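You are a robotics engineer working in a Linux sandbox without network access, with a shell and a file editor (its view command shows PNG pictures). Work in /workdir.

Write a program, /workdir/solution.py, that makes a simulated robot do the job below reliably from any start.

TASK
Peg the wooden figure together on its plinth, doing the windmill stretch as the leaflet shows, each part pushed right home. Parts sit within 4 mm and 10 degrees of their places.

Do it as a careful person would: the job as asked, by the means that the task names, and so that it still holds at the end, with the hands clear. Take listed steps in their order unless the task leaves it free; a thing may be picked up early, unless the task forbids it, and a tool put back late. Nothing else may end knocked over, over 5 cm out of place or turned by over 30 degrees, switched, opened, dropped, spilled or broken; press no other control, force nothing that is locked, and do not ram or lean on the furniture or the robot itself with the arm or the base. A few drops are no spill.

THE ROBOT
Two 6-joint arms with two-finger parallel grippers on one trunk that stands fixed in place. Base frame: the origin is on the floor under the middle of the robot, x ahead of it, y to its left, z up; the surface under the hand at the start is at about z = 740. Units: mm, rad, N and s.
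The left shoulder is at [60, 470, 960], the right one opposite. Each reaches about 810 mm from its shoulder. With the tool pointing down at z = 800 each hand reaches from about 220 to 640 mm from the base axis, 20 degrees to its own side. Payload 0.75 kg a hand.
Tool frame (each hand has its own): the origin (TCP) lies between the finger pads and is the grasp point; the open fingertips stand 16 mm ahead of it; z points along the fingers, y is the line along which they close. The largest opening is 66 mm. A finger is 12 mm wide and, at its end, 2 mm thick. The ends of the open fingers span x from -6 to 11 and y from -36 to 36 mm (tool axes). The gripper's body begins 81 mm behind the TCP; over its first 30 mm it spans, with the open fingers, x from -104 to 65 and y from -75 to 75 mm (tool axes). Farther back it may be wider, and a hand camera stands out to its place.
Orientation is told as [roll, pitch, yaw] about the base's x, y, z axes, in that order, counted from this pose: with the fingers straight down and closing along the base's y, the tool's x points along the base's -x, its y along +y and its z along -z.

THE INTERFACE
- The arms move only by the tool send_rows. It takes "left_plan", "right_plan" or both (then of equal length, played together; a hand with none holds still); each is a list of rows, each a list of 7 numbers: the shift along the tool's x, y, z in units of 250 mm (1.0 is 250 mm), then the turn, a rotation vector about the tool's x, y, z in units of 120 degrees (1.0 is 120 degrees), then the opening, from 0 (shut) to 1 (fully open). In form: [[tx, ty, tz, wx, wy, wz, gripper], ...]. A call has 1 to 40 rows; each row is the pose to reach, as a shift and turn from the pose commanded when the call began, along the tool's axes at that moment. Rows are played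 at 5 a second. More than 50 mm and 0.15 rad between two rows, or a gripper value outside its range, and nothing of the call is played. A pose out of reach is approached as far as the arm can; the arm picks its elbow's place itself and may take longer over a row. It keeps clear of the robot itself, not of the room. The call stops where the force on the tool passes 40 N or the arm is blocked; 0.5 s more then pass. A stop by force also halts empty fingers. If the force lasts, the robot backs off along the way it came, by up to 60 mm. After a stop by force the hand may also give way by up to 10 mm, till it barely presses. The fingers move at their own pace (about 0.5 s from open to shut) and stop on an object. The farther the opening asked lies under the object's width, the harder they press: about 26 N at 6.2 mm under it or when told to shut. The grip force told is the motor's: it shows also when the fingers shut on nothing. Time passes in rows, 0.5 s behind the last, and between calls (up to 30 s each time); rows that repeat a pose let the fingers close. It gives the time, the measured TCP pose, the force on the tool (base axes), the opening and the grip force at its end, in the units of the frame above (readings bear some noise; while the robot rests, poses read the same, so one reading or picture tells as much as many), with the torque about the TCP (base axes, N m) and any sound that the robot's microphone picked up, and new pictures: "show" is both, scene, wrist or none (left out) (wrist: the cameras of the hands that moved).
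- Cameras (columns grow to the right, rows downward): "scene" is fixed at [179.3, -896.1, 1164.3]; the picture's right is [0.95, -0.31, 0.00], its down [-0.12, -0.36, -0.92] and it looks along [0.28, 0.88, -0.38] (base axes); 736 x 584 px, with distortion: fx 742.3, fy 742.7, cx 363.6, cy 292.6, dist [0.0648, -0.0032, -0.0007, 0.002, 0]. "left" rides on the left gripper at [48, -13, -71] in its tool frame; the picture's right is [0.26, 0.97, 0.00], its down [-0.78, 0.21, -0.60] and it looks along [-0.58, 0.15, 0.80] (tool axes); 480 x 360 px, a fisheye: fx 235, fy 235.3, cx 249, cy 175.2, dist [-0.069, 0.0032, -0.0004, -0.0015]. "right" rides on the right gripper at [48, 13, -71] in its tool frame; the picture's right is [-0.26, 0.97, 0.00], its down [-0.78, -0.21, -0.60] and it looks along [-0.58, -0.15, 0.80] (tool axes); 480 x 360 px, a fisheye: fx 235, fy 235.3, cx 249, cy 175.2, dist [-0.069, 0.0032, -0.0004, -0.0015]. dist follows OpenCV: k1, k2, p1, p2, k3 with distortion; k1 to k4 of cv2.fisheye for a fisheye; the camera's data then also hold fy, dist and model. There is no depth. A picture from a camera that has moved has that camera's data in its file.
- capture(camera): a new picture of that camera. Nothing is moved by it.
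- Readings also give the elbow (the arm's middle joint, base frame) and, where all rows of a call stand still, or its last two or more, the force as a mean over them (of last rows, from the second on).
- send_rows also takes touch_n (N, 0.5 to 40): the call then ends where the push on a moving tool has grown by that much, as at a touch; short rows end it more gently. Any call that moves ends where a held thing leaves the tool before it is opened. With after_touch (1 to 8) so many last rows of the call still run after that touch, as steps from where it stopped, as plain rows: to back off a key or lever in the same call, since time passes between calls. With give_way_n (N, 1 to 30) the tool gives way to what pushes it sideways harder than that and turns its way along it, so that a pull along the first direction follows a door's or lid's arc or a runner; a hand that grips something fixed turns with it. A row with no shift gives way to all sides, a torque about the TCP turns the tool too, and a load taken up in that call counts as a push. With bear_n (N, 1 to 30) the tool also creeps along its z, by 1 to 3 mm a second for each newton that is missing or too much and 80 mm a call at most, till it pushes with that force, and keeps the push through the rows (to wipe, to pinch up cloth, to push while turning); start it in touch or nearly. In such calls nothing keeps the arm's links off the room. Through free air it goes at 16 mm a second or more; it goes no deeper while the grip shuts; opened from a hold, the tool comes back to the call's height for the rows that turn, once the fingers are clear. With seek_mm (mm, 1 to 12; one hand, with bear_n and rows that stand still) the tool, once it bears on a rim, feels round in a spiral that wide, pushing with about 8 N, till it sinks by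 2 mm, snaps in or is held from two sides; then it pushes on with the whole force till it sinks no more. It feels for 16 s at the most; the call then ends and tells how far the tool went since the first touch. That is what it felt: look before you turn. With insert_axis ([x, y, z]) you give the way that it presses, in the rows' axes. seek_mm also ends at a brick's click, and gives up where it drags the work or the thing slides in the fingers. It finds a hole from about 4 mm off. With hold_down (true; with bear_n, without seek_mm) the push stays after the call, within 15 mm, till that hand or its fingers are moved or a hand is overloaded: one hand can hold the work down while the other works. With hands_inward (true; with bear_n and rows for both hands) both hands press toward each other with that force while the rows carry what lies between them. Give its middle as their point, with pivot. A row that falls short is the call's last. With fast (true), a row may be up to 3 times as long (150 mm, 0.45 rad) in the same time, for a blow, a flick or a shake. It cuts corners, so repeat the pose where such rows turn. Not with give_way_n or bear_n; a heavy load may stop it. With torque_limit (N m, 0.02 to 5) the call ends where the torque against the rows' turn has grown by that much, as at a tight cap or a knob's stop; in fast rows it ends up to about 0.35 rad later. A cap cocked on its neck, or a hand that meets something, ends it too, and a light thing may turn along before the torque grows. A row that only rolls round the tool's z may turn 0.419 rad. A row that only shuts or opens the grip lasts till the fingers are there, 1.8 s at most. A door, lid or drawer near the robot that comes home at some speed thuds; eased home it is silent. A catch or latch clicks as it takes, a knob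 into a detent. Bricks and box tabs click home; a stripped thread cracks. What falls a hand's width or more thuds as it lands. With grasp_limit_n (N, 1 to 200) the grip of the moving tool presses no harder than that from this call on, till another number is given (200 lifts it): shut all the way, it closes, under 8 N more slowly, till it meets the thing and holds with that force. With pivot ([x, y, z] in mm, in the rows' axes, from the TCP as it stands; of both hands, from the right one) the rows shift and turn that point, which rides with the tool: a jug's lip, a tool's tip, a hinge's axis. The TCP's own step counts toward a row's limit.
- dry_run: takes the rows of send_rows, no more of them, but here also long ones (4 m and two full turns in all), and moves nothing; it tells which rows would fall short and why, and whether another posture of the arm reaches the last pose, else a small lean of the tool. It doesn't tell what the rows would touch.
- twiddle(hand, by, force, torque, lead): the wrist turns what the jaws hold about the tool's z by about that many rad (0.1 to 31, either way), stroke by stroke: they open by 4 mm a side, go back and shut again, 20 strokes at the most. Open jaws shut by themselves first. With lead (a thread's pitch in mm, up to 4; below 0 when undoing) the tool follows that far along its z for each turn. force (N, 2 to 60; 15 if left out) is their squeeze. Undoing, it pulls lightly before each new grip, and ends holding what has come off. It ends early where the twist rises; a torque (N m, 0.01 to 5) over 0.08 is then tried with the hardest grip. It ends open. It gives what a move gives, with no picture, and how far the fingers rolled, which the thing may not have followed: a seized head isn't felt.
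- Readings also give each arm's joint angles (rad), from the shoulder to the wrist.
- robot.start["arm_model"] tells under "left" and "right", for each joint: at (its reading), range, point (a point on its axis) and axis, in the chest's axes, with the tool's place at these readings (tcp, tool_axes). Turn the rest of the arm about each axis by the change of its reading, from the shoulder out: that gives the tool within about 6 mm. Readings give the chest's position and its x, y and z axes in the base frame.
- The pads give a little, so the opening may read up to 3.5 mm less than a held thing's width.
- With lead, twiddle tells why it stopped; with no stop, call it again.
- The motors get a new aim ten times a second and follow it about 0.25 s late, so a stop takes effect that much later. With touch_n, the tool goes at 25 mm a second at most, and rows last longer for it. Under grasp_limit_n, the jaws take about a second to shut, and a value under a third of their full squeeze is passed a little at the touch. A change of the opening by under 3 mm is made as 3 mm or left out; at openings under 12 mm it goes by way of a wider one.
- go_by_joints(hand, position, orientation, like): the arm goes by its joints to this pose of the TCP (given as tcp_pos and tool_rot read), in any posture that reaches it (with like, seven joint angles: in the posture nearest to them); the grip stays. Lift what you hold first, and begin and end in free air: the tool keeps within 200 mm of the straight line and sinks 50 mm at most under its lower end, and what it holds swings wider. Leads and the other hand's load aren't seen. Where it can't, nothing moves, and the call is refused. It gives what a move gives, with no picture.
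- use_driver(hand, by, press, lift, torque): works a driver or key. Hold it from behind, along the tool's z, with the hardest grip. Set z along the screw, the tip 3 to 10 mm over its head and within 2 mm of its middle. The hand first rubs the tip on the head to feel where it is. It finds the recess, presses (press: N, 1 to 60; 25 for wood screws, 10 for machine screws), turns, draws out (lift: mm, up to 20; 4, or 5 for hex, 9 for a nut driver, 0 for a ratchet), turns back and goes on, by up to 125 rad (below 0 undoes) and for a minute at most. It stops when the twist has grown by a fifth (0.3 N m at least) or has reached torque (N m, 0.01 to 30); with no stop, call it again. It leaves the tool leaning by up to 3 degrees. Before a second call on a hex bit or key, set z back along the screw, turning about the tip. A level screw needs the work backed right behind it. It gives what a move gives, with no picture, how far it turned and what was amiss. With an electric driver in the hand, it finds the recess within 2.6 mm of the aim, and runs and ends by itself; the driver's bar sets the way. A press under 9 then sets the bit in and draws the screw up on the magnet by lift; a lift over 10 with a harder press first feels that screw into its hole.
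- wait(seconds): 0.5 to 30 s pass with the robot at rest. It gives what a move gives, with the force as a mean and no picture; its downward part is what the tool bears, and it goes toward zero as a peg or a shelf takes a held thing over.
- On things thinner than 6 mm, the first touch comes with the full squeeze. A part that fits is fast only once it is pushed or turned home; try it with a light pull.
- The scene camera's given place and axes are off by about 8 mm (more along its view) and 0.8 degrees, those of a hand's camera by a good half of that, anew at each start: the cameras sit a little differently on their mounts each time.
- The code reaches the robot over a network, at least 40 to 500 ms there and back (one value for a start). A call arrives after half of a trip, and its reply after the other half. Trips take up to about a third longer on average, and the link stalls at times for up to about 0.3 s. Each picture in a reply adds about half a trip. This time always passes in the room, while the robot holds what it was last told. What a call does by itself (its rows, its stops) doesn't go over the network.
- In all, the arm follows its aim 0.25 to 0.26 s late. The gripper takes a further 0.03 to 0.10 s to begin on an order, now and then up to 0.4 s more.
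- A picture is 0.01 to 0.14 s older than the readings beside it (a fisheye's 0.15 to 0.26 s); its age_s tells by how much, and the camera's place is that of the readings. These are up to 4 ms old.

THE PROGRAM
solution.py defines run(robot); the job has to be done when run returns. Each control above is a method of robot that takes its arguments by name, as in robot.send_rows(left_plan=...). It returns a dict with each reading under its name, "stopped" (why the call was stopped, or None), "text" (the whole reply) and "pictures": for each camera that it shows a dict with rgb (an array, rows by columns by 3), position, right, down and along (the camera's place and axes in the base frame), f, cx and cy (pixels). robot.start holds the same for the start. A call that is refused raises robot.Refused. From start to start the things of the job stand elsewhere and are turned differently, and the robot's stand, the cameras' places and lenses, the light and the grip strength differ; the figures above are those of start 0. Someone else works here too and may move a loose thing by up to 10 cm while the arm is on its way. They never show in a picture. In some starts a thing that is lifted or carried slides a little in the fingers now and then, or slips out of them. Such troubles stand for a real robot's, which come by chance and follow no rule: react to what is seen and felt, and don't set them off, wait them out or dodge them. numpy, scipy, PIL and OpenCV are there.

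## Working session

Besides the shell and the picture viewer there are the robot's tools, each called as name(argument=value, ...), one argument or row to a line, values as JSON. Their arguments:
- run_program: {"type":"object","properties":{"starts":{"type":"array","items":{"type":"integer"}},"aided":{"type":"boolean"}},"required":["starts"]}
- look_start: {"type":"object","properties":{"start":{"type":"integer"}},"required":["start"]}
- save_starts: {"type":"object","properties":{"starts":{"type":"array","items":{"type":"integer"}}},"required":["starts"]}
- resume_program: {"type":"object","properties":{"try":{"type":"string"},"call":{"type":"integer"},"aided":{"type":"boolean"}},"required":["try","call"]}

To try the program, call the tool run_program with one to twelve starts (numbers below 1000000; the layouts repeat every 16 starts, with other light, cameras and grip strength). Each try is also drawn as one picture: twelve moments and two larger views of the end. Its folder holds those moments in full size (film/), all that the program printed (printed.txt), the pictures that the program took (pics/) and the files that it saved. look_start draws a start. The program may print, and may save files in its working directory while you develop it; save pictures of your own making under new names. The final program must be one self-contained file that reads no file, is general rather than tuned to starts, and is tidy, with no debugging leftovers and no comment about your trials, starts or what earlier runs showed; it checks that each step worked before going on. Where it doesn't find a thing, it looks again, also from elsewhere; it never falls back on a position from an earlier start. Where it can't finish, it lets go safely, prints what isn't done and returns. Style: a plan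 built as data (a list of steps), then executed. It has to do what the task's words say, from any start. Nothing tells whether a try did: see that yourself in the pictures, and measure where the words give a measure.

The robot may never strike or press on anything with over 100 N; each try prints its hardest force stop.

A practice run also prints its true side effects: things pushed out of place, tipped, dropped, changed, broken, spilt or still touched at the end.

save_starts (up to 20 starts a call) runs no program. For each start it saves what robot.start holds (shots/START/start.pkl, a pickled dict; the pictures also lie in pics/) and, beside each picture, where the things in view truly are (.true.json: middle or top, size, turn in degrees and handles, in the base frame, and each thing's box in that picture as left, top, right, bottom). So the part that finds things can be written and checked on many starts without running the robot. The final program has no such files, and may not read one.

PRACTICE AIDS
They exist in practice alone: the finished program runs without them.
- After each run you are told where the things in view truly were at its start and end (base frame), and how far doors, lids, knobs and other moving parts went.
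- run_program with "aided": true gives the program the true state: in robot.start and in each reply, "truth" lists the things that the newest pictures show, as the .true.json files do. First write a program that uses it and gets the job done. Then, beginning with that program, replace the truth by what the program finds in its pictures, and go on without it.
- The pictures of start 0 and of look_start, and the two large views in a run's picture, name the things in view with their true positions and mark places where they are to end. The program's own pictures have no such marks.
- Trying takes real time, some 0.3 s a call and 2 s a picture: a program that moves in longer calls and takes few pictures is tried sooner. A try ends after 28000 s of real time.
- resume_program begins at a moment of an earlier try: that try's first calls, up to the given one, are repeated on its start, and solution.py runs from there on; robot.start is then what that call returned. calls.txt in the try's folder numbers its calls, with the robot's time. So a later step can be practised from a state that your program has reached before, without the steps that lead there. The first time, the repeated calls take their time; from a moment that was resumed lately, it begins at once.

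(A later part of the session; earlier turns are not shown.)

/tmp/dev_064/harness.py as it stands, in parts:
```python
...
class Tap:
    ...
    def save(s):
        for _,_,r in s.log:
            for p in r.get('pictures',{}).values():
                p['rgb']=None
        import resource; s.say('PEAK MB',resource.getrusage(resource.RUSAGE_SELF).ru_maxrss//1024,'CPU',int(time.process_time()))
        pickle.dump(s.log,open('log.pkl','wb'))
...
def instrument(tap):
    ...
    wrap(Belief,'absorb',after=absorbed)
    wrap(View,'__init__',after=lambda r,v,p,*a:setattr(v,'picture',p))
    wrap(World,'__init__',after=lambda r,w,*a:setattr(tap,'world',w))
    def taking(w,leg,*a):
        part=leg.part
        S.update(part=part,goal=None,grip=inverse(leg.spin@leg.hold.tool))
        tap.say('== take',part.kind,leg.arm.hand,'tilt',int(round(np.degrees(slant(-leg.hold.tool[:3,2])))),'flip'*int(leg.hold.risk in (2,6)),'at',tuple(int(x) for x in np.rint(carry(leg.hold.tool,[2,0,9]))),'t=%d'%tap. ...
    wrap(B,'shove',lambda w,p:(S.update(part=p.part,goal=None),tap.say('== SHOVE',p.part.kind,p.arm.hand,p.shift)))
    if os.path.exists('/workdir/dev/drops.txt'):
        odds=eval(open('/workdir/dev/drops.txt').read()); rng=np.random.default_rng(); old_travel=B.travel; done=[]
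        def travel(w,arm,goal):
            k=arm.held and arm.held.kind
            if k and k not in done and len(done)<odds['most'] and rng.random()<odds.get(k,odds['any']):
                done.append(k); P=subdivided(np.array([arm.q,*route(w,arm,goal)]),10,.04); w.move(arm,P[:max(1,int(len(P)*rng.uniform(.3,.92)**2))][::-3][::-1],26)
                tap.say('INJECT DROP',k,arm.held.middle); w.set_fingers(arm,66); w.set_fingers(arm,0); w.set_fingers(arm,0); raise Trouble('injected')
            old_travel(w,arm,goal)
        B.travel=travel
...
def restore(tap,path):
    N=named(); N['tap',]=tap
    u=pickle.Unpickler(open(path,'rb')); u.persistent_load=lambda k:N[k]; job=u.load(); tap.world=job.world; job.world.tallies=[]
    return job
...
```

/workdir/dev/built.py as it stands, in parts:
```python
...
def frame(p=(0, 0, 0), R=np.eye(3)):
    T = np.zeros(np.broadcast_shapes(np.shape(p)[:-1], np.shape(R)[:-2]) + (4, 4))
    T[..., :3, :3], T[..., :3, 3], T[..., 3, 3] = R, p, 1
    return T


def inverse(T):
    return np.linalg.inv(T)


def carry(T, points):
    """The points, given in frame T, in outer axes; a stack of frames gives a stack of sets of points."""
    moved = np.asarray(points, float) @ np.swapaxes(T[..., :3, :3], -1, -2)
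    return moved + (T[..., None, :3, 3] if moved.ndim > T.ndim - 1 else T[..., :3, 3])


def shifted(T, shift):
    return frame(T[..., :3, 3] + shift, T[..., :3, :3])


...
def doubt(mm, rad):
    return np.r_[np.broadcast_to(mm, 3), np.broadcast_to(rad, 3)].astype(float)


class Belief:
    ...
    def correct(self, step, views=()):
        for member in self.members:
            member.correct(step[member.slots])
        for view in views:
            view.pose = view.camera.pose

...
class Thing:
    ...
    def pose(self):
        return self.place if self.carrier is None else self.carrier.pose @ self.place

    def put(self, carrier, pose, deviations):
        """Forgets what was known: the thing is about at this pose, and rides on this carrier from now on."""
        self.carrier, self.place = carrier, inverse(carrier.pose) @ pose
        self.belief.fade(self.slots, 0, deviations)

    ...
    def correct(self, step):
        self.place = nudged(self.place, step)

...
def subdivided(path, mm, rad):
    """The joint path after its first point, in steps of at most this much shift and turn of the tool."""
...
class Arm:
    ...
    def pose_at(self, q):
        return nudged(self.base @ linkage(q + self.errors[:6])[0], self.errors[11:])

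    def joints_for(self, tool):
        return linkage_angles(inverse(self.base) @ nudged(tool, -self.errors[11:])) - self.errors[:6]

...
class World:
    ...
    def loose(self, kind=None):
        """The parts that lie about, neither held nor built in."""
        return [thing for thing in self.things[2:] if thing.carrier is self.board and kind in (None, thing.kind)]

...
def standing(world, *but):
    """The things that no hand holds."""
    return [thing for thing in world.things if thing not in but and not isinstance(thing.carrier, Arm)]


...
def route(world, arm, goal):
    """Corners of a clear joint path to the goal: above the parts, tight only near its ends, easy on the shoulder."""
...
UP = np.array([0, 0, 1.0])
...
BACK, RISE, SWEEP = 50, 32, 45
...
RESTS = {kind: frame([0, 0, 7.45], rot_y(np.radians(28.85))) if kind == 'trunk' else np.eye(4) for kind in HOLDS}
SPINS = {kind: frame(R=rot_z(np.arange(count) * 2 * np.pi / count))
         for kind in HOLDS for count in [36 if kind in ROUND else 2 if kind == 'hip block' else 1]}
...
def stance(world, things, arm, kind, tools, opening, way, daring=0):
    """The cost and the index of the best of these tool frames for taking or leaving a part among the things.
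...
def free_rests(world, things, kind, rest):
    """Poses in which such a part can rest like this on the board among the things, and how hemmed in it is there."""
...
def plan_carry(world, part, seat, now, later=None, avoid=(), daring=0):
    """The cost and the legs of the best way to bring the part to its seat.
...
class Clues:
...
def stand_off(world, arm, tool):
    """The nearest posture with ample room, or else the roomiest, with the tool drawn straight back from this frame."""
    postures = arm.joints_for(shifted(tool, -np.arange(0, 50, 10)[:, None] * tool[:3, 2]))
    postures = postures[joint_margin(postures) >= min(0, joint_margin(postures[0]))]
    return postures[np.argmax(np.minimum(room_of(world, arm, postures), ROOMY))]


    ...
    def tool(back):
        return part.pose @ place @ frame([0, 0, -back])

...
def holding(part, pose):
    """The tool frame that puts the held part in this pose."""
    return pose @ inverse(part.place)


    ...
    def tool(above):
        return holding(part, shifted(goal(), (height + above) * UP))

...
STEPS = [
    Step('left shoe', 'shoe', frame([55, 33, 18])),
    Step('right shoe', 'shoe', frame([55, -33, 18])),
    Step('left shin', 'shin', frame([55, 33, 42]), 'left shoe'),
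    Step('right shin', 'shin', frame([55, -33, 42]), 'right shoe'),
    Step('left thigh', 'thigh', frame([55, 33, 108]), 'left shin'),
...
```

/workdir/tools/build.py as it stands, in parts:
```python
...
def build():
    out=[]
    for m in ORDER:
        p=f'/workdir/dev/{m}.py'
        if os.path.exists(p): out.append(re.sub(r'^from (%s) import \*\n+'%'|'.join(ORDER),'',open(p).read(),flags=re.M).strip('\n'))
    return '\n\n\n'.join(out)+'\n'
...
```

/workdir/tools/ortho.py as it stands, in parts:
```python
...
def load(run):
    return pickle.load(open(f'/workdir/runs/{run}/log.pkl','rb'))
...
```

run_program(
  starts=[224,225,226,227,229,230,231,233,235,238],
)

```text
start 224: the program ran to its end; ended at 1423 s after 787 calls; force stops 0; side effects: none; picture: runs/065_start224/film.png
truly, at the start (base frame, mm): toy shoe middle [552.0, -172.0, 766.0], turned -78.0 degrees; toy shoe middle [268.0, -378.0, 766.0], turned 139.0 degrees; figure shin middle [376.0, 76.0, 787.0], turned -172.0 degrees; figure shin middle [361.0, -364.0, 787.0], turned -10.0 degrees; figure thigh middle [309.0, 50.0, 789.0], turned -121.0 degrees; figure thigh middle [510.0, -402.0, 789.0], turned -13.0 degrees; hip block middle [516.0, -291.0, 771.0], turned 163.0 degrees; pegged arm middle [550.0, 140.0, 821.0], turned -90.0 degrees; figure trunk middle [498.0, 50.0, 807.0], turned -90.0 degrees; wristband arm middle [560.0, -380.0, 813.0], turned -90.0 degrees; figure head middle [555.0, -48.0, 780.0], turned 58.0 degrees; weighted plinth middle [410.0, -125.0, 763.0], turned -90.0 degrees; figure kit board middle [435.0, -125.0, 778.0], turned -90.0 degrees; kneading disc middle [438.0, -525.0, 751.0], turned -90.0 degrees; idler gear middle [545.0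, -510.0, 750.0], turned -90.0 degrees; kneading disc middle [320.0, -525.0, 751.0], turned -90.0 degrees
truly, at the end (base frame, mm): toy shoe middle [451.0, -158.0, 784.0], turned -88.0 degrees; toy shoe middle [452.0, -92.0, 784.0], turned -90.0 degrees; figure shin middle [466.0, -158.0, 829.0], turned -150.0 degrees; figure shin middle [466.0, -92.0, 829.0], turned 174.0 degrees; figure thigh middle [466.0, -92.0, 897.0], turned -37.0 degrees; figure thigh middle [466.0, -157.0, 897.0], turned 151.0 degrees; hip block middle [466.0, -124.0, 949.0], turned -90.0 degrees; pegged arm middle [366.0, -125.0, 839.0], turned -51.0 degrees; figure trunk middle [404.0, -124.0, 959.0], turned -90.0 degrees; figure head middle [308.0, -125.0, 962.0], turned -73.0 degrees; kneading disc middle [320.0, -525.0, 751.0], turned -90.0 degrees; massage knob middle [291.0, -620.0, 753.0], turned 90.0 degrees; kneading disc middle [438.0, -525.0, 751.0], turned -90.0 degrees; massage knob middle [291.0, -680.0, 753.0], turned 90.0 degrees; idler gear middle [545.0, -510.0, 750.0], turned -90.0 degrees; machine housing middle [411.0, -710.0, 765.0], turned -90.0 degrees
trouble: the right arm stopped: stopped in row 29 (right hand): the held thing left the tool; the commanded pose is now the measured one
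trouble: there is no clear way for the right arm
trouble: there is no clear way for the right arm
trouble: there is no clear way for the right arm
trouble: there is no clear way for the right arm
trouble: there is no clear way for the right arm
the figure is built

start 225: the program ran to its end; ended at 1246 s after 735 calls; force stops 0; side effects: none; picture: runs/065_start225/film.png
truly, at the start (base frame, mm): toy shoe middle [440.0, 51.0, 766.0], turned -77.0 degrees; toy shoe middle [373.0, -437.0, 764.0], turned 177.0 degrees; figure shin middle [458.0, 124.0, 787.0], turned 134.0 degrees; figure shin middle [588.0, -378.0, 787.0], turned 146.0 degrees; figure thigh middle [369.0, 9.0, 789.0], turned -180.0 degrees; figure thigh middle [692.0, -135.0, 789.0], turned 75.0 degrees; hip block middle [617.0, -291.0, 771.0], turned -36.0 degrees; pegged arm middle [650.0, 140.0, 821.0], turned -90.0 degrees; figure trunk middle [598.0, 50.0, 807.0], turned -90.0 degrees; wristband arm middle [660.0, -380.0, 813.0], turned -90.0 degrees; figure head middle [380.0, -282.0, 780.0], turned -76.0 degrees; weighted plinth middle [510.0, -125.0, 763.0], turned -90.0 degrees; figure kit board middle [535.0, -125.0, 778.0], turned -90.0 degrees; kneading disc middle [420.0, -525.0, 751.0], turned -90.0 degrees
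truly, at the end (base frame, mm): toy shoe middle [551.0, -158.0, 784.0], turned -88.0 degrees; toy shoe middle [551.0, -92.0, 784.0], turned -90.0 degrees; figure shin middle [566.0, -157.0, 829.0], turned 152.0 degrees; figure shin middle [565.0, -91.0, 829.0], turned -158.0 degrees; figure thigh middle [565.0, -91.0, 897.0], turned -169.0 degrees; figure thigh middle [566.0, -157.0, 897.0], turned 16.0 degrees; hip block middle [566.0, -124.0, 949.0], turned 90.0 degrees; pegged arm middle [466.0, -125.0, 839.0], turned -169.0 degrees; figure trunk middle [504.0, -124.0, 959.0], turned -90.0 degrees; wristband arm middle [466.0, -125.0, 1071.0], turned -46.0 degrees; figure head middle [408.0, -125.0, 962.0], turned 176.0 degrees; kneading disc middle [420.0, -525.0, 751.0], turned -90.0 degrees; massage knob middle [391.0, -620.0, 753.0], turned 90.0 degrees; massage knob middle [391.0, -680.0, 753.0], turned 90.0 degrees; kneading disc middle [538.0, -525.0, 751.0], turned -90.0 degrees; massage knob middle [391.0, -740.0, 753.0], turned 90.0 degrees
the figure is built

start 226: the program ran to its end; ended at 1126 s after 616 calls; force stops 0; side effects: none; picture: runs/065_start226/film.png
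truly, at the start (base frame, mm): toy shoe middle [361.0, -4.0, 766.0], turned 36.0 degrees; toy shoe middle [276.0, -243.0, 766.0], turned -169.0 degrees; figure shin middle [503.0, 110.0, 787.0], turned 5.0 degrees; figure shin middle [337.0, -311.0, 787.0], turned 165.0 degrees; figure thigh middle [392.0, 118.0, 789.0], turned 145.0 degrees; figure thigh middle [424.0, -465.0, 789.0], turned -139.0 degrees; hip block middle [549.0, -339.0, 771.0], turned -111.0 degrees; pegged arm middle [550.0, 90.0, 821.0], turned -90.0 degrees; figure trunk middle [498.0, 0.0, 807.0], turned -90.0 degrees; wristband arm middle [560.0, -430.0, 813.0], turned -90.0 degrees; figure head middle [549.0, -166.0, 780.0], turned 129.0 degrees; weighted plinth middle [410.0, -175.0, 763.0], turned -90.0 degrees; figure kit board middle [435.0, -175.0, 778.0], turned -90.0 degrees
truly, at the end (base frame, mm): toy shoe middle [451.0, -208.0, 784.0], turned -90.0 degrees; toy shoe middle [451.0, -142.0, 784.0], turned -89.0 degrees; figure shin middle [465.0, -207.0, 829.0], turned 176.0 degrees; figure shin middle [465.0, -142.0, 829.0], turned -158.0 degrees; figure thigh middle [465.0, -207.0, 897.0], turned -136.0 degrees; figure thigh middle [466.0, -141.0, 897.0], turned -82.0 degrees; hip block middle [466.0, -174.0, 949.0], turned -91.0 degrees; pegged arm middle [365.0, -175.0, 839.0], turned -72.0 degrees; figure trunk middle [404.0, -175.0, 959.0], turned -90.0 degrees; wristband arm middle [365.0, -175.0, 1071.0], turned 8.0 degrees; figure head middle [461.0, -454.0, 780.0], turned -104.0 degrees; kneading disc middle [320.0, -575.0, 751.0], turned -90.0 degrees; kneading disc middle [438.0, -575.0, 751.0], turned -90.0 degrees; massage knob middle [291.0, -670.0, 753.0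], turned 90.0 degrees; massage knob middle [291.0, -730.0, 753.0], turned 90.0 degrees; idler gear middle [545.0, -560.0, 750.0], turned -90.0 degrees
trouble: there is no clear way for the right arm
trouble: there is no clear way for the right arm
trouble: there is no clear way for the right arm
trouble: there is no clear way for the right arm
trouble: there is no clear way for the right arm
trouble: there is no clear way for the right arm
trouble: there is no clear way for the right arm
trouble: there is no clear way for the right arm
trouble: there is no clear way for the right arm
not done: head

start 227: the program ran to its end; ended at 1042 s after 803 calls; force stops 0; side effects: none; picture: runs/065_start227/film.png
truly, at the start (base frame, mm): toy shoe middle [428.0, 56.0, 766.0], turned -14.0 degrees; toy shoe middle [351.0, -138.0, 762.0], turned -1.0 degrees; figure shin middle [391.0, 148.0, 787.0], turned -72.0 degrees; figure shin middle [604.0, -304.0, 787.0], turned -64.0 degrees; figure thigh middle [481.0, 140.0, 789.0], turned -171.0 degrees; figure thigh middle [686.0, -273.0, 789.0], turned 35.0 degrees; hip block middle [668.0, -153.0, 771.0], turned 90.0 degrees; pegged arm middle [650.0, 140.0, 821.0], turned -90.0 degrees; figure trunk middle [598.0, 50.0, 807.0], turned -90.0 degrees; wristband arm middle [660.0, -380.0, 813.0], turned -90.0 degrees; figure head middle [458.0, -281.0, 780.0], turned -66.0 degrees; massage knob middle [391.0, -740.0, 753.0], turned 90.0 degrees; massage knob middle [391.0, -680.0, 753.0], turned 90.0 degrees; massage knob middle [391.0, -800.0, 753.0], turned 90.0 degrees; massage knob middle [391.0, -620.0, 753.0], turned 90.0 degrees; machine housing middle [511.0, -710.0, 765.0], turned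 -90.0 degrees
truly, at the end (base frame, mm): toy shoe middle [551.0, -92.0, 784.0], turned -90.0 degrees; toy shoe middle [551.0, -159.0, 784.0], turned -88.0 degrees; figure shin middle [565.0, -158.0, 829.0], turned -57.0 degrees; figure shin middle [565.0, -92.0, 829.0], turned 36.0 degrees; figure thigh middle [565.0, -158.0, 897.0], turned 143.0 degrees; figure thigh middle [566.0, -92.0, 897.0], turned 101.0 degrees; hip block middle [565.0, -125.0, 949.0], turned 90.0 degrees; pegged arm middle [465.0, -125.0, 839.0], turned -106.0 degrees; figure trunk middle [504.0, -125.0, 959.0], turned -90.0 degrees; wristband arm middle [465.0, -125.0, 1071.0], turned -43.0 degrees; figure head middle [407.0, -125.0, 961.0], turned -84.0 degrees; kneading disc middle [420.0, -525.0, 751.0], turned -90.0 degrees; massage knob middle [391.0, -620.0, 753.0], turned 90.0 degrees; massage knob middle [391.0, -680.0, 753.0], turned 90.0 degrees; kneading disc middle [538.0, -525.0, 751.0], turned -90.0 degrees; massage knob middle [391.0, -740.0, 753.0], turned 90.0 degrees
the figure is built

start 229: the program ran to its end; ended at 1063 s after 629 calls; force stops 0; side effects: none; picture: runs/065_start229/film.png
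truly, at the start (base frame, mm): toy shoe middle [407.0, 239.0, 766.0], turned -93.0 degrees; toy shoe middle [652.0, -288.0, 762.0], turned -88.0 degrees; figure shin middle [326.0, 7.0, 787.0], turned 120.0 degrees; figure shin middle [361.0, -288.0, 779.0], turned 3.0 degrees; figure thigh middle [402.0, 167.0, 789.0], turned -27.0 degrees; figure thigh middle [507.0, -210.0, 789.0], turned 115.0 degrees; hip block middle [591.0, -124.0, 771.0], turned 85.0 degrees; pegged arm middle [600.0, 290.0, 821.0], turned -90.0 degrees; figure trunk middle [548.0, 200.0, 807.0], turned -90.0 degrees; wristband arm middle [610.0, -230.0, 813.0], turned -90.0 degrees; figure head middle [320.0, 72.0, 780.0], turned 15.0 degrees; massage knob middle [341.0, -650.0, 753.0], turned 90.0 degrees; massage knob middle [341.0, -590.0, 753.0], turned 90.0 degrees; massage knob middle [341.0, -530.0, 753.0], turned 90.0 degrees; machine housing middle [461.0, -560.0, 765.0], turned -90.0 degrees; machine cover middle [438.0, -778.0, 752.0], turned 0.0 degrees
truly, at the end (base frame, mm): toy shoe middle [502.0, 58.0, 784.0], turned -91.0 degrees; toy shoe middle [502.0, -8.0, 784.0], turned -90.0 degrees; figure shin middle [516.0, 58.0, 829.0], turned 168.0 degrees; figure shin middle [516.0, -8.0, 829.0], turned 137.0 degrees; figure thigh middle [516.0, 58.0, 897.0], turned -119.0 degrees; figure thigh middle [516.0, -8.0, 897.0], turned -121.0 degrees; hip block middle [516.0, 25.0, 949.0], turned -90.0 degrees; pegged arm middle [416.0, 25.0, 839.0], turned -17.0 degrees; figure trunk middle [455.0, 25.0, 959.0], turned -90.0 degrees; wristband arm middle [416.0, 25.0, 1071.0], turned 6.0 degrees; figure head middle [358.0, 25.0, 962.0], turned -71.0 degrees; massage knob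 middle [341.0, -470.0, 753.0], turned 90.0 degrees; massage knob middle [341.0, -530.0, 753.0], turned 90.0 degrees; massage knob middle [341.0, -590.0, 753.0], turned 90.0 degrees; kneading disc middle [370.0, -375.0, 751.0], turned -90.0 degrees; massage knob middle [341.0, -650.0, 753.0], turned 90.0 degrees
trouble: the thigh lies otherwise than it seemed
trouble: the thigh is not where it should be
the figure is built

start 230: the program ran to its end; ended at 938 s after 687 calls; force stops 0; side effects: none; picture: runs/065_start230/film.png
truly, at the start (base frame, mm): toy shoe middle [369.0, 241.0, 763.0], turned 167.0 degrees; toy shoe middle [442.0, -266.0, 766.0], turned 167.0 degrees; figure shin middle [459.0, 142.0, 787.0], turned 25.0 degrees; figure shin middle [372.0, -69.0, 787.0], turned -132.0 degrees; figure thigh middle [583.0, 221.0, 789.0], turned 97.0 degrees; figure thigh middle [368.0, -296.0, 789.0], turned 124.0 degrees; hip block middle [679.0, -210.0, 771.0], turned -94.0 degrees; pegged arm middle [650.0, 190.0, 821.0], turned -90.0 degrees; figure trunk middle [598.0, 100.0, 807.0], turned -90.0 degrees; wristband arm middle [660.0, -330.0, 813.0], turned -90.0 degrees; figure head middle [370.0, -215.0, 780.0], turned -137.0 degrees; weighted plinth middle [510.0, -75.0, 763.0], turned -90.0 degrees; figure kit board middle [535.0, -75.0, 778.0], turned -90.0 degrees; kneading disc middle [420.0, -475.0, 751.0], turned -90.0 degrees; kneading disc middle [538.0, -475.0, 751.0], turned -90.0 degrees
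truly, at the end (base frame, mm): toy shoe middle [551.0, -108.0, 784.0], turned -90.0 degrees; toy shoe middle [551.0, -42.0, 784.0], turned -89.0 degrees; figure shin middle [566.0, -108.0, 829.0], turned 62.0 degrees; figure shin middle [566.0, -42.0, 829.0], turned 165.0 degrees; figure thigh middle [566.0, -107.0, 897.0], turned 72.0 degrees; figure thigh middle [565.0, -42.0, 897.0], turned 56.0 degrees; hip block middle [566.0, -74.0, 949.0], turned 90.0 degrees; pegged arm middle [465.0, -75.0, 839.0], turned -116.0 degrees; figure trunk middle [504.0, -75.0, 959.0], turned -89.0 degrees; wristband arm middle [466.0, -75.0, 1071.0], turned 0.0 degrees; figure head middle [407.0, -76.0, 961.0], turned -97.0 degrees; massage knob middle [391.0, -570.0, 753.0], turned 90.0 degrees; kneading disc middle [420.0, -475.0, 751.0], turned -90.0 degrees; massage knob middle [391.0, -630.0, 753.0], turned 90.0 degrees; massage knob middle [391.0, -690.0, 753.0], turned 90.0 degrees; kneading disc middle [538.0, -475.0, 751.0], turned -90.0 degrees
the figure is built

start 231: the program ran to its end; ended at 1183 s after 757 calls; force stops 0; side effects: none; picture: runs/065_start231/film.png
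truly, at the start (base frame, mm): toy shoe middle [378.0, 214.0, 766.0], turned 37.0 degrees; toy shoe middle [561.0, -332.0, 766.0], turned -174.0 degrees; figure shin middle [379.0, 143.0, 787.0], turned 56.0 degrees; figure shin middle [408.0, -206.0, 787.0], turned -30.0 degrees; figure thigh middle [357.0, 80.0, 789.0], turned -5.0 degrees; figure thigh middle [702.0, -349.0, 776.0], turned -104.0 degrees; hip block middle [613.0, -127.0, 771.0], turned -99.0 degrees; pegged arm middle [600.0, 190.0, 821.0], turned -90.0 degrees; figure trunk middle [548.0, 100.0, 807.0], turned -90.0 degrees; wristband arm middle [610.0, -330.0, 813.0], turned -90.0 degrees; figure head middle [355.0, -344.0, 780.0], turned 30.0 degrees; massage knob middle [341.0, -750.0, 753.0], turned 90.0 degrees; massage knob middle [341.0, -690.0, 753.0], turned 90.0 degrees; massage knob middle [341.0, -630.0, 753.0], turned 90.0 degrees; machine housing middle [461.0, -660.0, 765.0], turned -90.0 degrees; massage knob middle [341.0, -570.0, 753.0], turned 90.0 degrees
truly, at the end (base frame, mm): toy shoe middle [501.0, -108.0, 784.0], turned -90.0 degrees; toy shoe middle [501.0, -42.0, 784.0], turned -89.0 degrees; figure shin middle [516.0, -108.0, 829.0], turned 48.0 degrees; figure shin middle [515.0, -42.0, 829.0], turned 110.0 degrees; figure thigh middle [515.0, -42.0, 897.0], turned -71.0 degrees; figure thigh middle [516.0, -108.0, 897.0], turned -36.0 degrees; hip block middle [516.0, -74.0, 949.0], turned -90.0 degrees; pegged arm middle [415.0, -75.0, 839.0], turned -45.0 degrees; figure trunk middle [454.0, -75.0, 960.0], turned -90.0 degrees; wristband arm middle [416.0, -75.0, 1071.0], turned -5.0 degrees; figure head middle [358.0, -75.0, 962.0], turned -110.0 degrees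; kneading disc middle [370.0, -475.0, 751.0], turned -90.0 degrees; massage knob middle [341.0, -570.0, 753.0], turned 90.0 degrees; massage knob middle [341.0, -630.0, 753.0], turned 90.0 degrees; kneading disc middle [488.0, -475.0, 751.0], turned -90.0 degrees; massage knob middle [341.0, -690.0, 753.0], turned 90.0 degrees
trouble: there is no clear way for the right arm
the figure is built

start 233: the program ran to its end; ended at 997 s after 668 calls; force stops 0; side effects: none; picture: runs/065_start233/film.png
truly, at the start (base frame, mm): toy shoe middle [323.0, -106.0, 766.0], turned -172.0 degrees; toy shoe middle [523.0, -206.0, 766.0], turned 146.0 degrees; figure shin middle [329.0, 115.0, 787.0], turned -3.0 degrees; figure shin middle [594.0, 5.0, 787.0], turned -5.0 degrees; figure thigh middle [486.0, 217.0, 789.0], turned 13.0 degrees; figure thigh middle [627.0, -105.0, 789.0], turned 55.0 degrees; hip block middle [600.0, -220.0, 771.0], turned -90.0 degrees; pegged arm middle [600.0, 190.0, 821.0], turned -90.0 degrees; figure trunk middle [438.0, 69.0, 789.0], turned 86.0 degrees; wristband arm middle [610.0, -330.0, 813.0], turned -90.0 degrees; figure head middle [561.0, -357.0, 780.0], turned 86.0 degrees; weighted plinth middle [460.0, -75.0, 763.0], turned -90.0 degrees; figure kit board middle [485.0, -75.0, 778.0], turned -90.0 degrees; kneading disc middle [370.0, -475.0, 751.0], turned -90.0 degrees; kneading disc middle [488.0, -475.0, 751.0], turned -90.0 degrees; massage knob middle [341.0, -570.0, 753.0], turned 90.0 degrees
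truly, at the end (base frame, mm): toy shoe middle [502.0, -42.0, 784.0], turned -90.0 degrees; toy shoe middle [501.0, -108.0, 784.0], turned -90.0 degrees; figure shin middle [516.0, -42.0, 829.0], turned -27.0 degrees; figure shin middle [515.0, -108.0, 829.0], turned -100.0 degrees; figure thigh middle [516.0, -42.0, 897.0], turned 62.0 degrees; figure thigh middle [516.0, -108.0, 897.0], turned 51.0 degrees; hip block middle [516.0, -75.0, 949.0], turned 90.0 degrees; pegged arm middle [415.0, -75.0, 839.0], turned -46.0 degrees; figure trunk middle [454.0, -75.0, 959.0], turned -90.0 degrees; figure head middle [415.0, -355.0, 780.0], turned 27.0 degrees; kneading disc middle [370.0, -475.0, 751.0], turned -90.0 degrees; massage knob middle [341.0, -570.0, 753.0], turned 90.0 degrees; massage knob middle [341.0, -630.0, 753.0], turned 90.0 degrees; kneading disc middle [488.0, -475.0, 751.0], turned -90.0 degrees; massage knob middle [341.0, -690.0, 753.0], turned 90.0 degrees; machine housing middle [461.0, -660.0, 765.0], turned -90.0 degrees
trouble: there is no clear way for the right arm
trouble: there is no clear way for the right arm
trouble: there is no clear way for the right arm
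trouble: there is no clear way for the right arm
trouble: there is no clear way for the right arm
trouble: there is no clear way for the right arm
not done: head

start 235: the program ran to its end; ended at 1421 s after 775 calls; force stops 0; side effects: none; picture: runs/065_start235/film.png
truly, at the start (base frame, mm): toy shoe middle [390.0, 98.0, 766.0], turned 174.0 degrees; toy shoe middle [486.0, -424.0, 766.0], turned -61.0 degrees; figure shin middle [279.0, -247.0, 787.0], turned -169.0 degrees; figure shin middle [401.0, -285.0, 787.0], turned -38.0 degrees; figure thigh middle [649.0, 89.0, 759.0], turned -86.0 degrees; figure thigh middle [267.0, -318.0, 789.0], turned -88.0 degrees; hip block middle [550.0, -320.0, 771.0], turned -90.0 degrees; pegged arm middle [550.0, 90.0, 821.0], turned -90.0 degrees; figure trunk middle [498.0, 0.0, 807.0], turned -90.0 degrees; wristband arm middle [560.0, -430.0, 813.0], turned -90.0 degrees; figure head middle [357.0, -343.0, 780.0], turned 95.0 degrees; weighted plinth middle [410.0, -175.0, 763.0], turned -90.0 degrees; figure kit board middle [435.0, -175.0, 778.0], turned -90.0 degrees; kneading disc middle [320.0, -575.0, 751.0], turned -90.0 degrees; kneading disc middle [438.0, -575.0, 751.0], turned -90.0 degrees; idler gear middle [545.0, -560.0, 750.0], turned -90.0 degrees
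truly, at the end (base frame, mm): toy shoe middle [452.0, -208.0, 784.0], turned -90.0 degrees; toy shoe middle [452.0, -142.0, 784.0], turned -89.0 degrees; figure shin middle [466.0, -208.0, 829.0], turned 151.0 degrees; figure shin middle [466.0, -142.0, 829.0], turned -76.0 degrees; figure thigh middle [465.0, -208.0, 897.0], turned 6.0 degrees; figure thigh middle [466.0, -141.0, 897.0], turned 167.0 degrees; hip block middle [466.0, -174.0, 949.0], turned 90.0 degrees; pegged arm middle [365.0, -175.0, 839.0], turned -142.0 degrees; figure trunk middle [404.0, -175.0, 959.0], turned -89.0 degrees; wristband arm middle [365.0, -175.0, 1071.0], turned -128.0 degrees; figure head middle [308.0, -176.0, 962.0], turned 91.0 degrees; kneading disc middle [320.0, -575.0, 751.0], turned -90.0 degrees; kneading disc middle [438.0, -575.0, 751.0], turned -90.0 degrees; massage knob middle [291.0, -670.0, 753.0], turned 90.0 degrees; massage knob middle [291.0, -730.0, 753.0], turned 90.0 degrees; idler gear middle [545.0, -560.0, 750.0], turned -90.0 degrees
trouble: the shoe is not where it should be
trouble: the right arm stopped: stopped in row 10 (right hand): the held thing left the tool; the commanded pose is now the measured one
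trouble: the right arm stopped: stopped in row 14 (right hand): the arm was blocked; the commanded pose is now the measured one
trouble: there is no clear way for the right arm
trouble: there is no clear way for the right arm
trouble: there is no clear way for the right arm
trouble: there is no clear way for the right arm
trouble: there is no clear way for the right arm
the figure is built

start 238: the program ran to its end; ended at 1061 s after 613 calls; force stops 0; side effects: none; picture: runs/065_start238/film.png
truly, at the start (base frame, mm): toy shoe middle [596.0, -109.0, 766.0], turned 155.0 degrees; toy shoe middle [277.0, -402.0, 766.0], turned 13.0 degrees; figure shin middle [367.0, 165.0, 787.0], turned 112.0 degrees; figure shin middle [462.0, -313.0, 787.0], turned -81.0 degrees; figure thigh middle [478.0, 150.0, 789.0], turned -25.0 degrees; figure thigh middle [374.0, -492.0, 759.0], turned -7.0 degrees; hip block middle [545.0, -255.0, 771.0], turned -2.0 degrees; pegged arm middle [550.0, 140.0, 821.0], turned -90.0 degrees; figure trunk middle [439.0, 34.0, 789.0], turned 84.0 degrees; wristband arm middle [560.0, -380.0, 813.0], turned -90.0 degrees; figure head middle [312.0, 3.0, 780.0], turned -52.0 degrees; weighted plinth middle [410.0, -125.0, 763.0], turned -90.0 degrees; figure kit board middle [435.0, -125.0, 778.0], turned -90.0 degrees; kneading disc middle [319.0, -526.0, 751.0], turned -91.0 degrees
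truly, at the end (base frame, mm): toy shoe middle [451.0, -158.0, 784.0], turned -90.0 degrees; toy shoe middle [451.0, -92.0, 784.0], turned -89.0 degrees; figure shin middle [465.0, -158.0, 829.0], turned 162.0 degrees; figure shin middle [466.0, -92.0, 829.0], turned -27.0 degrees; figure thigh middle [466.0, -92.0, 897.0], turned 20.0 degrees; figure thigh middle [466.0, -158.0, 897.0], turned 132.0 degrees; hip block middle [466.0, -125.0, 949.0], turned 90.0 degrees; pegged arm middle [365.0, -125.0, 839.0], turned -97.0 degrees; figure trunk middle [404.0, -125.0, 959.0], turned -89.0 degrees; wristband arm middle [366.0, -125.0, 1071.0], turned 11.0 degrees; figure head middle [308.0, -125.0, 961.0], turned -89.0 degrees; kneading disc middle [318.0, -526.0, 751.0], turned -91.0 degrees; massage knob middle [291.0, -620.0, 753.0], turned 90.0 degrees; kneading disc middle [432.0, -524.0, 751.0], turned -86.0 degrees; massage knob middle [291.0, -680.0, 753.0], turned 90.0 degrees; idler gear middle [545.0, -510.0, 750.0], turned -90.0 degrees
the figure is built
```

```bash
cd /workdir && grep -l "no clear way" runs/0[3-6]*/notes.txt runs/0[3-6]*/printed.txt 2>/dev/null | tr '\n' ' '; echo; grep -c "no clear way" runs/06[0-4]*/notes.txt | grep -v ":0"; sed -n 1,60p dev/harness.py | grep -n "def \|ck_" ; python3 - <<'E'
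import pickle
C=pickle.load(open('/workdir/tools/carries.pkl','rb'))
print([ (i,c['ck'].split('/')[-2:]) for i,c in enumerate(C) if c['kind']=='head'])
E
ls runs/064_start210 | head -50 | tr '\n' ' '
```

```text
runs/032_start34/notes.txt runs/044_start134/notes.txt runs/054_start178/notes.txt runs/047_start163/printed.txt runs/065_start224/printed.txt runs/065_start226/printed.txt runs/065_start231/printed.txt runs/065_start233/printed.txt runs/065_start235/printed.txt 
8:    def __init__(s,robot):
10:    def __getattr__(s,name):
11:        def call(**k):
20:    def say(s,*a): print('[%d]'%(len(s.log)-1),*a,file=s.f,flush=True)
21:    def keep(s,v):
23:    def save(s):
29:def truth_pose(t):
33:def overlay(view,traces,s=2):
42:def rel(pose,seat):
45:def true_of(tap,part):
49:def wrap(owner,name,before=None,after=None):
51:    def new(*a,**k):
57:def instrument(tap):
59:    def state(): 
[(11, ['053_start1056', 'ck_578.pkl']), (28, ['053_start1068', 'ck_708.pkl']), (41, ['053_start1073', 'ck_552.pkl']), (57, ['053_start163', 'ck_728.pkl']), (70, ['053_start2017', 'ck_649.pkl']), (85, ['053_start2019', 'ck_722.pkl']), (96, ['053_start2024', 'ck_519.pkl']), (113, ['053_start2028', 'ck_771.pkl']), (128, ['053_start2041', 'ck_733.pkl']), (143, ['046_start145', 'ck_659.pkl']), (155, ['046_start146', 'ck_518.pkl']), (169, ['046_start147', 'ck_679.pkl']), (184, ['046_start148', 'ck_617.pkl']), (200, ['046_start150', 'ck_631.pkl']), (217, ['046_start151', 'ck_748.pkl']), (228, ['046_start152', 'ck_501.pkl']), (242, ['046_start154', 'ck_597.pkl']), (257, ['046_start157', 'ck_712.pkl']), (270, ['046_start159', 'ck_545.pkl'])]
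calls.txt ck_040.pkl ck_076.pkl ck_138.pkl ck_177.pkl ck_211.pkl ck_257.pkl ck_296.pkl ck_344.pkl ck_391.pkl ck_475.pkl ck_521.pkl ck_567.pkl ck_633.pkl film film.png log.pkl notes.txt ov pics printed.txt solution.py views.pkl 
```

View /workdir/runs/065_start226/film.png

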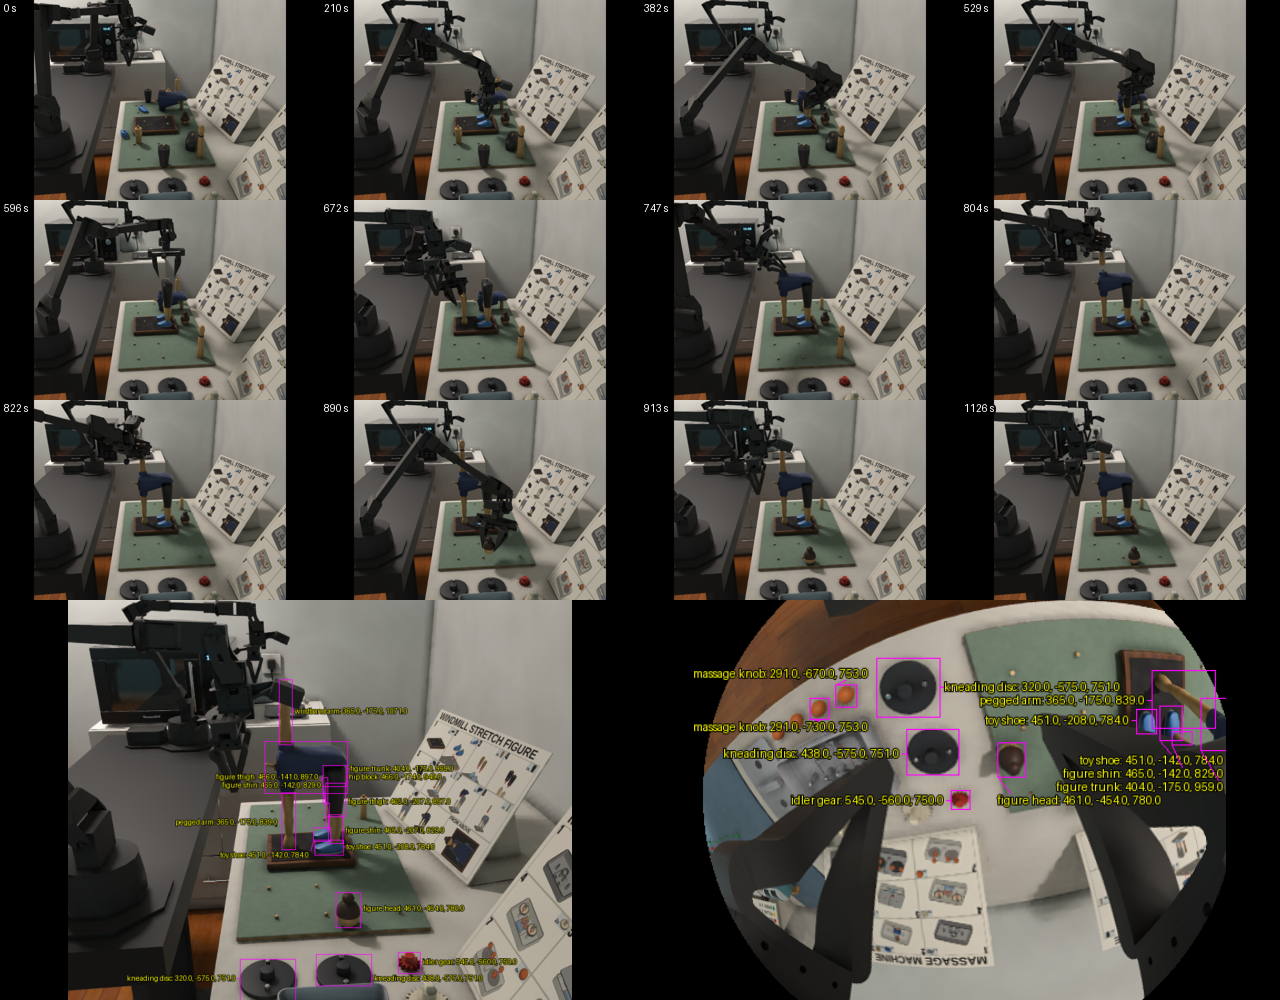

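```bash
cd /workdir && cat > tools/waytest.py <<'E'
"""waytest.py TAG part: the head at random spots beside the built figure; routes there (empty) and on to the neck."""
import sys,time,glob,os; sys.path[:0]=[os.environ.get('DEV','/workdir/dev')]
from harness import *
class T: pass
C=pickle.load(open('/workdir/tools/carries.pkl','rb'))
cks=[c['ck'] for c in C if c['kind']=='head']
k=int(sys.argv[2]); out=[]
def timed(w,a,goal):
    t=time.process_time()
    try: path=route(w,a,goal)
    except Trouble: return 0,time.process_time()-t,0,0
    Q=subdivided(np.array([a.q,*path]),8,0.03)
    return 1,time.process_time()-t,len(Q),a.pose_at(Q)[:,2,3].max()-749
for n in range(k,int(os.environ.get('N',38)),2):
    job=restore(T(),cks[n%len(cks)]); w=job.world; rng=np.random.default_rng(n); w.rng=np.random.default_rng(n)
    head=w.loose('head')[0]
    for a in w.arms.values(): a.q=a.parked; a.correct(0)
    rests,_=free_rests(w,standing(w,head),'head',RESTS['head'])
    for _ in range(10):
        head.put(w.board,rests[rng.integers(len(rests))],doubt(1,.01))
        seat=job.seat(STEPS[-1]); cost,legs=plan_carry(w,head,seat,standing(w,head))
        if legs: break
    leg=legs[0]; a=leg.arm; a.opening=leg.hold.opening; tool=head.pose@leg.spin@leg.hold.tool
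    at=carry(inverse(w.board.pose),head.middle)
    r1=timed(w,a,stand_off(w,a,tool@frame([0,0,-BACK])))
    a.q=a.joints_for(tool); a.correct(0); head.put(a,head.pose,doubt(1,.01)); a.held=head; a.opening=42
    a.q=a.joints_for(shifted(tool,RISE*UP)); a.correct(0)
    goal,way=(seat,seat[:3,2]) if leg.final else (leg.rest,UP)
    _,best=stance(w,standing(w),a,'head',holding(head,goal@SPINS['head']),54,way,daring=1)
    r2=timed(w,a,a.joints_for(holding(head,shifted(goal,way*(RISE+6))@SPINS['head'][best])))
    print(n,a.hand[0],w.board.pose[:2,3].round(),at[:2].round(),leg.final,np.round(r1,1),np.round(r2,1),flush=True)
    out.append((n,*r1,*r2))
np.save(f'/tmp/wt_{sys.argv[1]}_{k}.npy',out)
E
cat > tools/wt.sh <<'E'
cd /workdir; export OMP_NUM_THREADS=1 OPENBLAS_NUM_THREADS=1; python3 tools/build.py >/dev/null
python3 tools/waytest.py $1 0 > /tmp/wt_$1_0.txt & python3 tools/waytest.py $1 1 > /tmp/wt_$1_1.txt; wait
python3 - <<F
import numpy as np
R=np.r_[np.load('/tmp/wt_$1_0.npy'),np.load('/tmp/wt_$1_1.npy')]
for name,r in (('empty',R[:,1:5]),('loaded',R[:,5:])):
    ok=r[:,0]>0
    print(name,len(r),'failed',R[~ok,0],'time %.1f (max %.0f) len %.0f'%(r[:,1].mean(),r[:,1].max(),r[ok,2].mean()),'top',np.percentile(r[ok,3],[50,75,90,100]).round())
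F
E
grep -n "import\|sys.path" dev/harness.py | head; time bash tools/wt.sh new; sort -n /tmp/wt_new_?.txt
```

```text
2:import pickle, time, os, sys, traceback, numpy as np, cv2
3:import built as B
4:from built import *
27:        import resource; s.say('PEAK MB',resource.getrusage(resource.RUSAGE_SELF).ru_maxrss//1024,'CPU',int(time.process_time()))
empty 38 failed [] time 0.1 (max 1) len 85 top [291. 297. 410. 536.]
loaded 38 failed [12. 14. 16. 20. 26. 30. 34.  1.  7. 17. 23. 25. 29. 33. 35. 37.] time 9.8 (max 21) len 115 top [259. 282. 294. 352.]
0 l [ 413. -121.] [-25. 220.] True [  1.    0.   85.  380.5] [  1.   20.3 127.  225.1]
1 r [458. -71.] [-125.  -60.] True [  1.    0.   74.  291.5] [ 0.  13.6  0.   0. ]
2 l [ 513. -120.] [-125.  220.] True [  1.    0.   81.  291.1] [  1.    2.5 120.  220.5]
3 l [ 506. -127.] [-25. 200.] True [  1.    0.   74.  290.4] [  1.    7.   86.  286.2]
4 l [ 511. -121.] [ 55. 260.] True [  1.   0.  77. 291.] [  1.    6.6 122.  285.7]
5 l [ 506. -124.] [ 55. 120.] True [  1.    0.  108.  295.1] [  1.   10.5 102.  259.9]
6 r [ 466. -174.] [135. -80.] True [  1.    0.   56.  291.2] [  1.   11.  135.  241.2]
7 l [456. -69.] [ 75. 260.] True [  1.    0.   74.  291.2] [ 0.  15.7  0.   0. ]
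8 l [460. -76.] [175. 140.] True [  1.    0.   92.  364.4] [  1.   21.3 100.  221.4]
9 r [ 510. -123.] [  55. -100.] True [  1.    0.   81.  291.1] [  1.    8.5 110.  238.1]
10 r [ 418. -177.] [-65. 180.] True [  1.    0.8 158.  535.7] [  1.    5.  111.  259.1]
11 r [ 507. -123.] [ -25. -220.] True [  1.    0.   88.  290.7] [  1.   12.4 136.  289.1]
12 l [ 458. -123.] [115. 100.] True [  1.    0.  105.  295.2] [ 0.  10.8  0.   0. ]
13 l [509. -74.] [-25. 240.] True [  1.   0.  70. 291.] [  1.    3.2 124.  230.8]
14 r [464. -78.] [  75. -220.] True [  1.    0.   60.  290.9] [ 0.  11.7  0.   0. ]
15 r [ 466. -172.] [-125.  260.] True [  1.    0.9 126.  481.6] [  1.    3.  103.  295.1]
16 l [458. -73.] [ 95. 200.] True [  1.    0.   80.  291.3] [ 0.  12.2  0.   0. ]
17 r [ 411. -175.] [ 15. 160.] True [  1.    1.2 142.  479.7] [ 0.  12.9  0.   0. ]
18 l [ 456. -124.] [-45. 240.] True [  1.    0.   85.  380.6] [  1.    9.5 131.  269.9]
19 l [ 413. -121.] [-25. 100.] True [  1.    0.   77.  379.4] [  1.    4.1 111.  270.6]
20 l [458. -71.] [-45. 240.] True [  1.    0.   74.  291.4] [ 0.  12.2  0.   0. ]
21 r [ 513. -120.] [-125. -140.] True [  1.    0.  109.  291.3] [  1.    4.2  85.  270.7]
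22 l [ 506. -127.] [-85. 180.] True [  1.    0.   93.  290.3] [  1.    2.9  93.  220.6]
23 r [ 511. -121.] [  75. -280.] True [  1.    0.   56.  291.1] [ 0.  13.1  0.   0. ]
24 r [ 506. -124.] [-105. -100.] True [  1.    0.   83.  290.4] [  1.    4.2  89.  220.9]
25 r [ 466. -174.] [135.   0.] True [  1.    0.   90.  297.1] [ 0.  12.4  0.   0. ]
26 l [456. -69.] [ 35. 220.] True [  1.    0.   78.  291.3] [ 0.  11.5  0.   0. ]
27 r [460. -76.] [-125. -280.] True [  1.    0.   74.  289.6] [  1.    4.4 169.  220.4]
28 l [ 510. -123.] [-25. 220.] True [  1.    0.   81.  291.5] [  1.    3.2 100.  317.9]
29 r [ 418. -177.] [-45. 260.] True [  1.    0.8 123.  513.7] [ 0.  14.1  0.   0. ]
30 r [ 507. -123.] [  95. -240.] True [  1.    0.   50.  289.3] [ 0.  12.3  0.   0. ]
31 l [ 458. -123.] [ -5. 240.] True [  1.    0.   73.  290.7] [  1.   10.1 128.  351.7]
32 l [509. -74.] [135. 220.] True [  1.    0.   79.  297.2] [  1.   10.6 156.  252.8]
33 l [464. -78.] [115. 220.] True [  1.    0.   83.  378.3] [ 0.  12.5  0.   0. ]
34 r [ 466. -172.] [ -45. -260.] True [  1.    0.   85.  291.5] [ 0. 13.  0.  0.]
35 r [458. -73.] [  55. -240.] True [  1.    0.   63.  291.6] [ 0.  14.1  0.   0. ]
36 r [ 411. -175.] [  15. -120.] True [  1.    0.  103.  291.4] [  1.    3.6  99.  263.3]
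37 r [ 456. -124.] [ 115. -220.] True [  1.    0.   58.  291.5] [ 0.  12.7  0.   0. ]
real	3m34.757s
user	6m49.811s
sys	0m4.016s
```

```bash
cd /workdir && ls /tmp/dev_064 | tr '\n' ' '; grep -c scattered /tmp/dev_064/built.py; time DEV=/tmp/dev_064 bash tools/wt.sh old; tail -5 runs/065_start226/calls.txt; awk 'NR>560 && NR%4==0' runs/065_start226/calls.txt | cut -c1-100 | head -20
```

```text
__pycache__ arm.py belief.py built.py cam.py exp1.py find.py geom.py handle.py harness.py holds.py job.py kit.py lib.py room.py stub.txt tap.py world.py 0
empty 38 failed [] time 0.2 (max 2) len 85 top [291. 297. 404. 521.]
loaded 38 failed [] time 8.7 (max 24) len 128 top [279. 327. 429. 729.]
612 1098.6 s send_rows
613 1118.8 s send_rows
614 1120.2 s send_rows
615 1122.3 s send_rows
616 1126.0 s send_rows
564 901.7 s send_rows
568 912.7 s send_rows
572 924.5 s send_rows
576 929.2 s send_rows
580 932.4 s capture
584 940.2 s send_rows
588 993.8 s send_rows
592 1024.5 s send_rows
596 1031.3 s send_rows
600 1036.0 s send_rows
604 1039.7 s capture
608 1047.2 s send_rows
612 1098.6 s send_rows
616 1126.0 s send_rows
real	3m10.263s
user	6m12.383s
sys	0m0.474s
```

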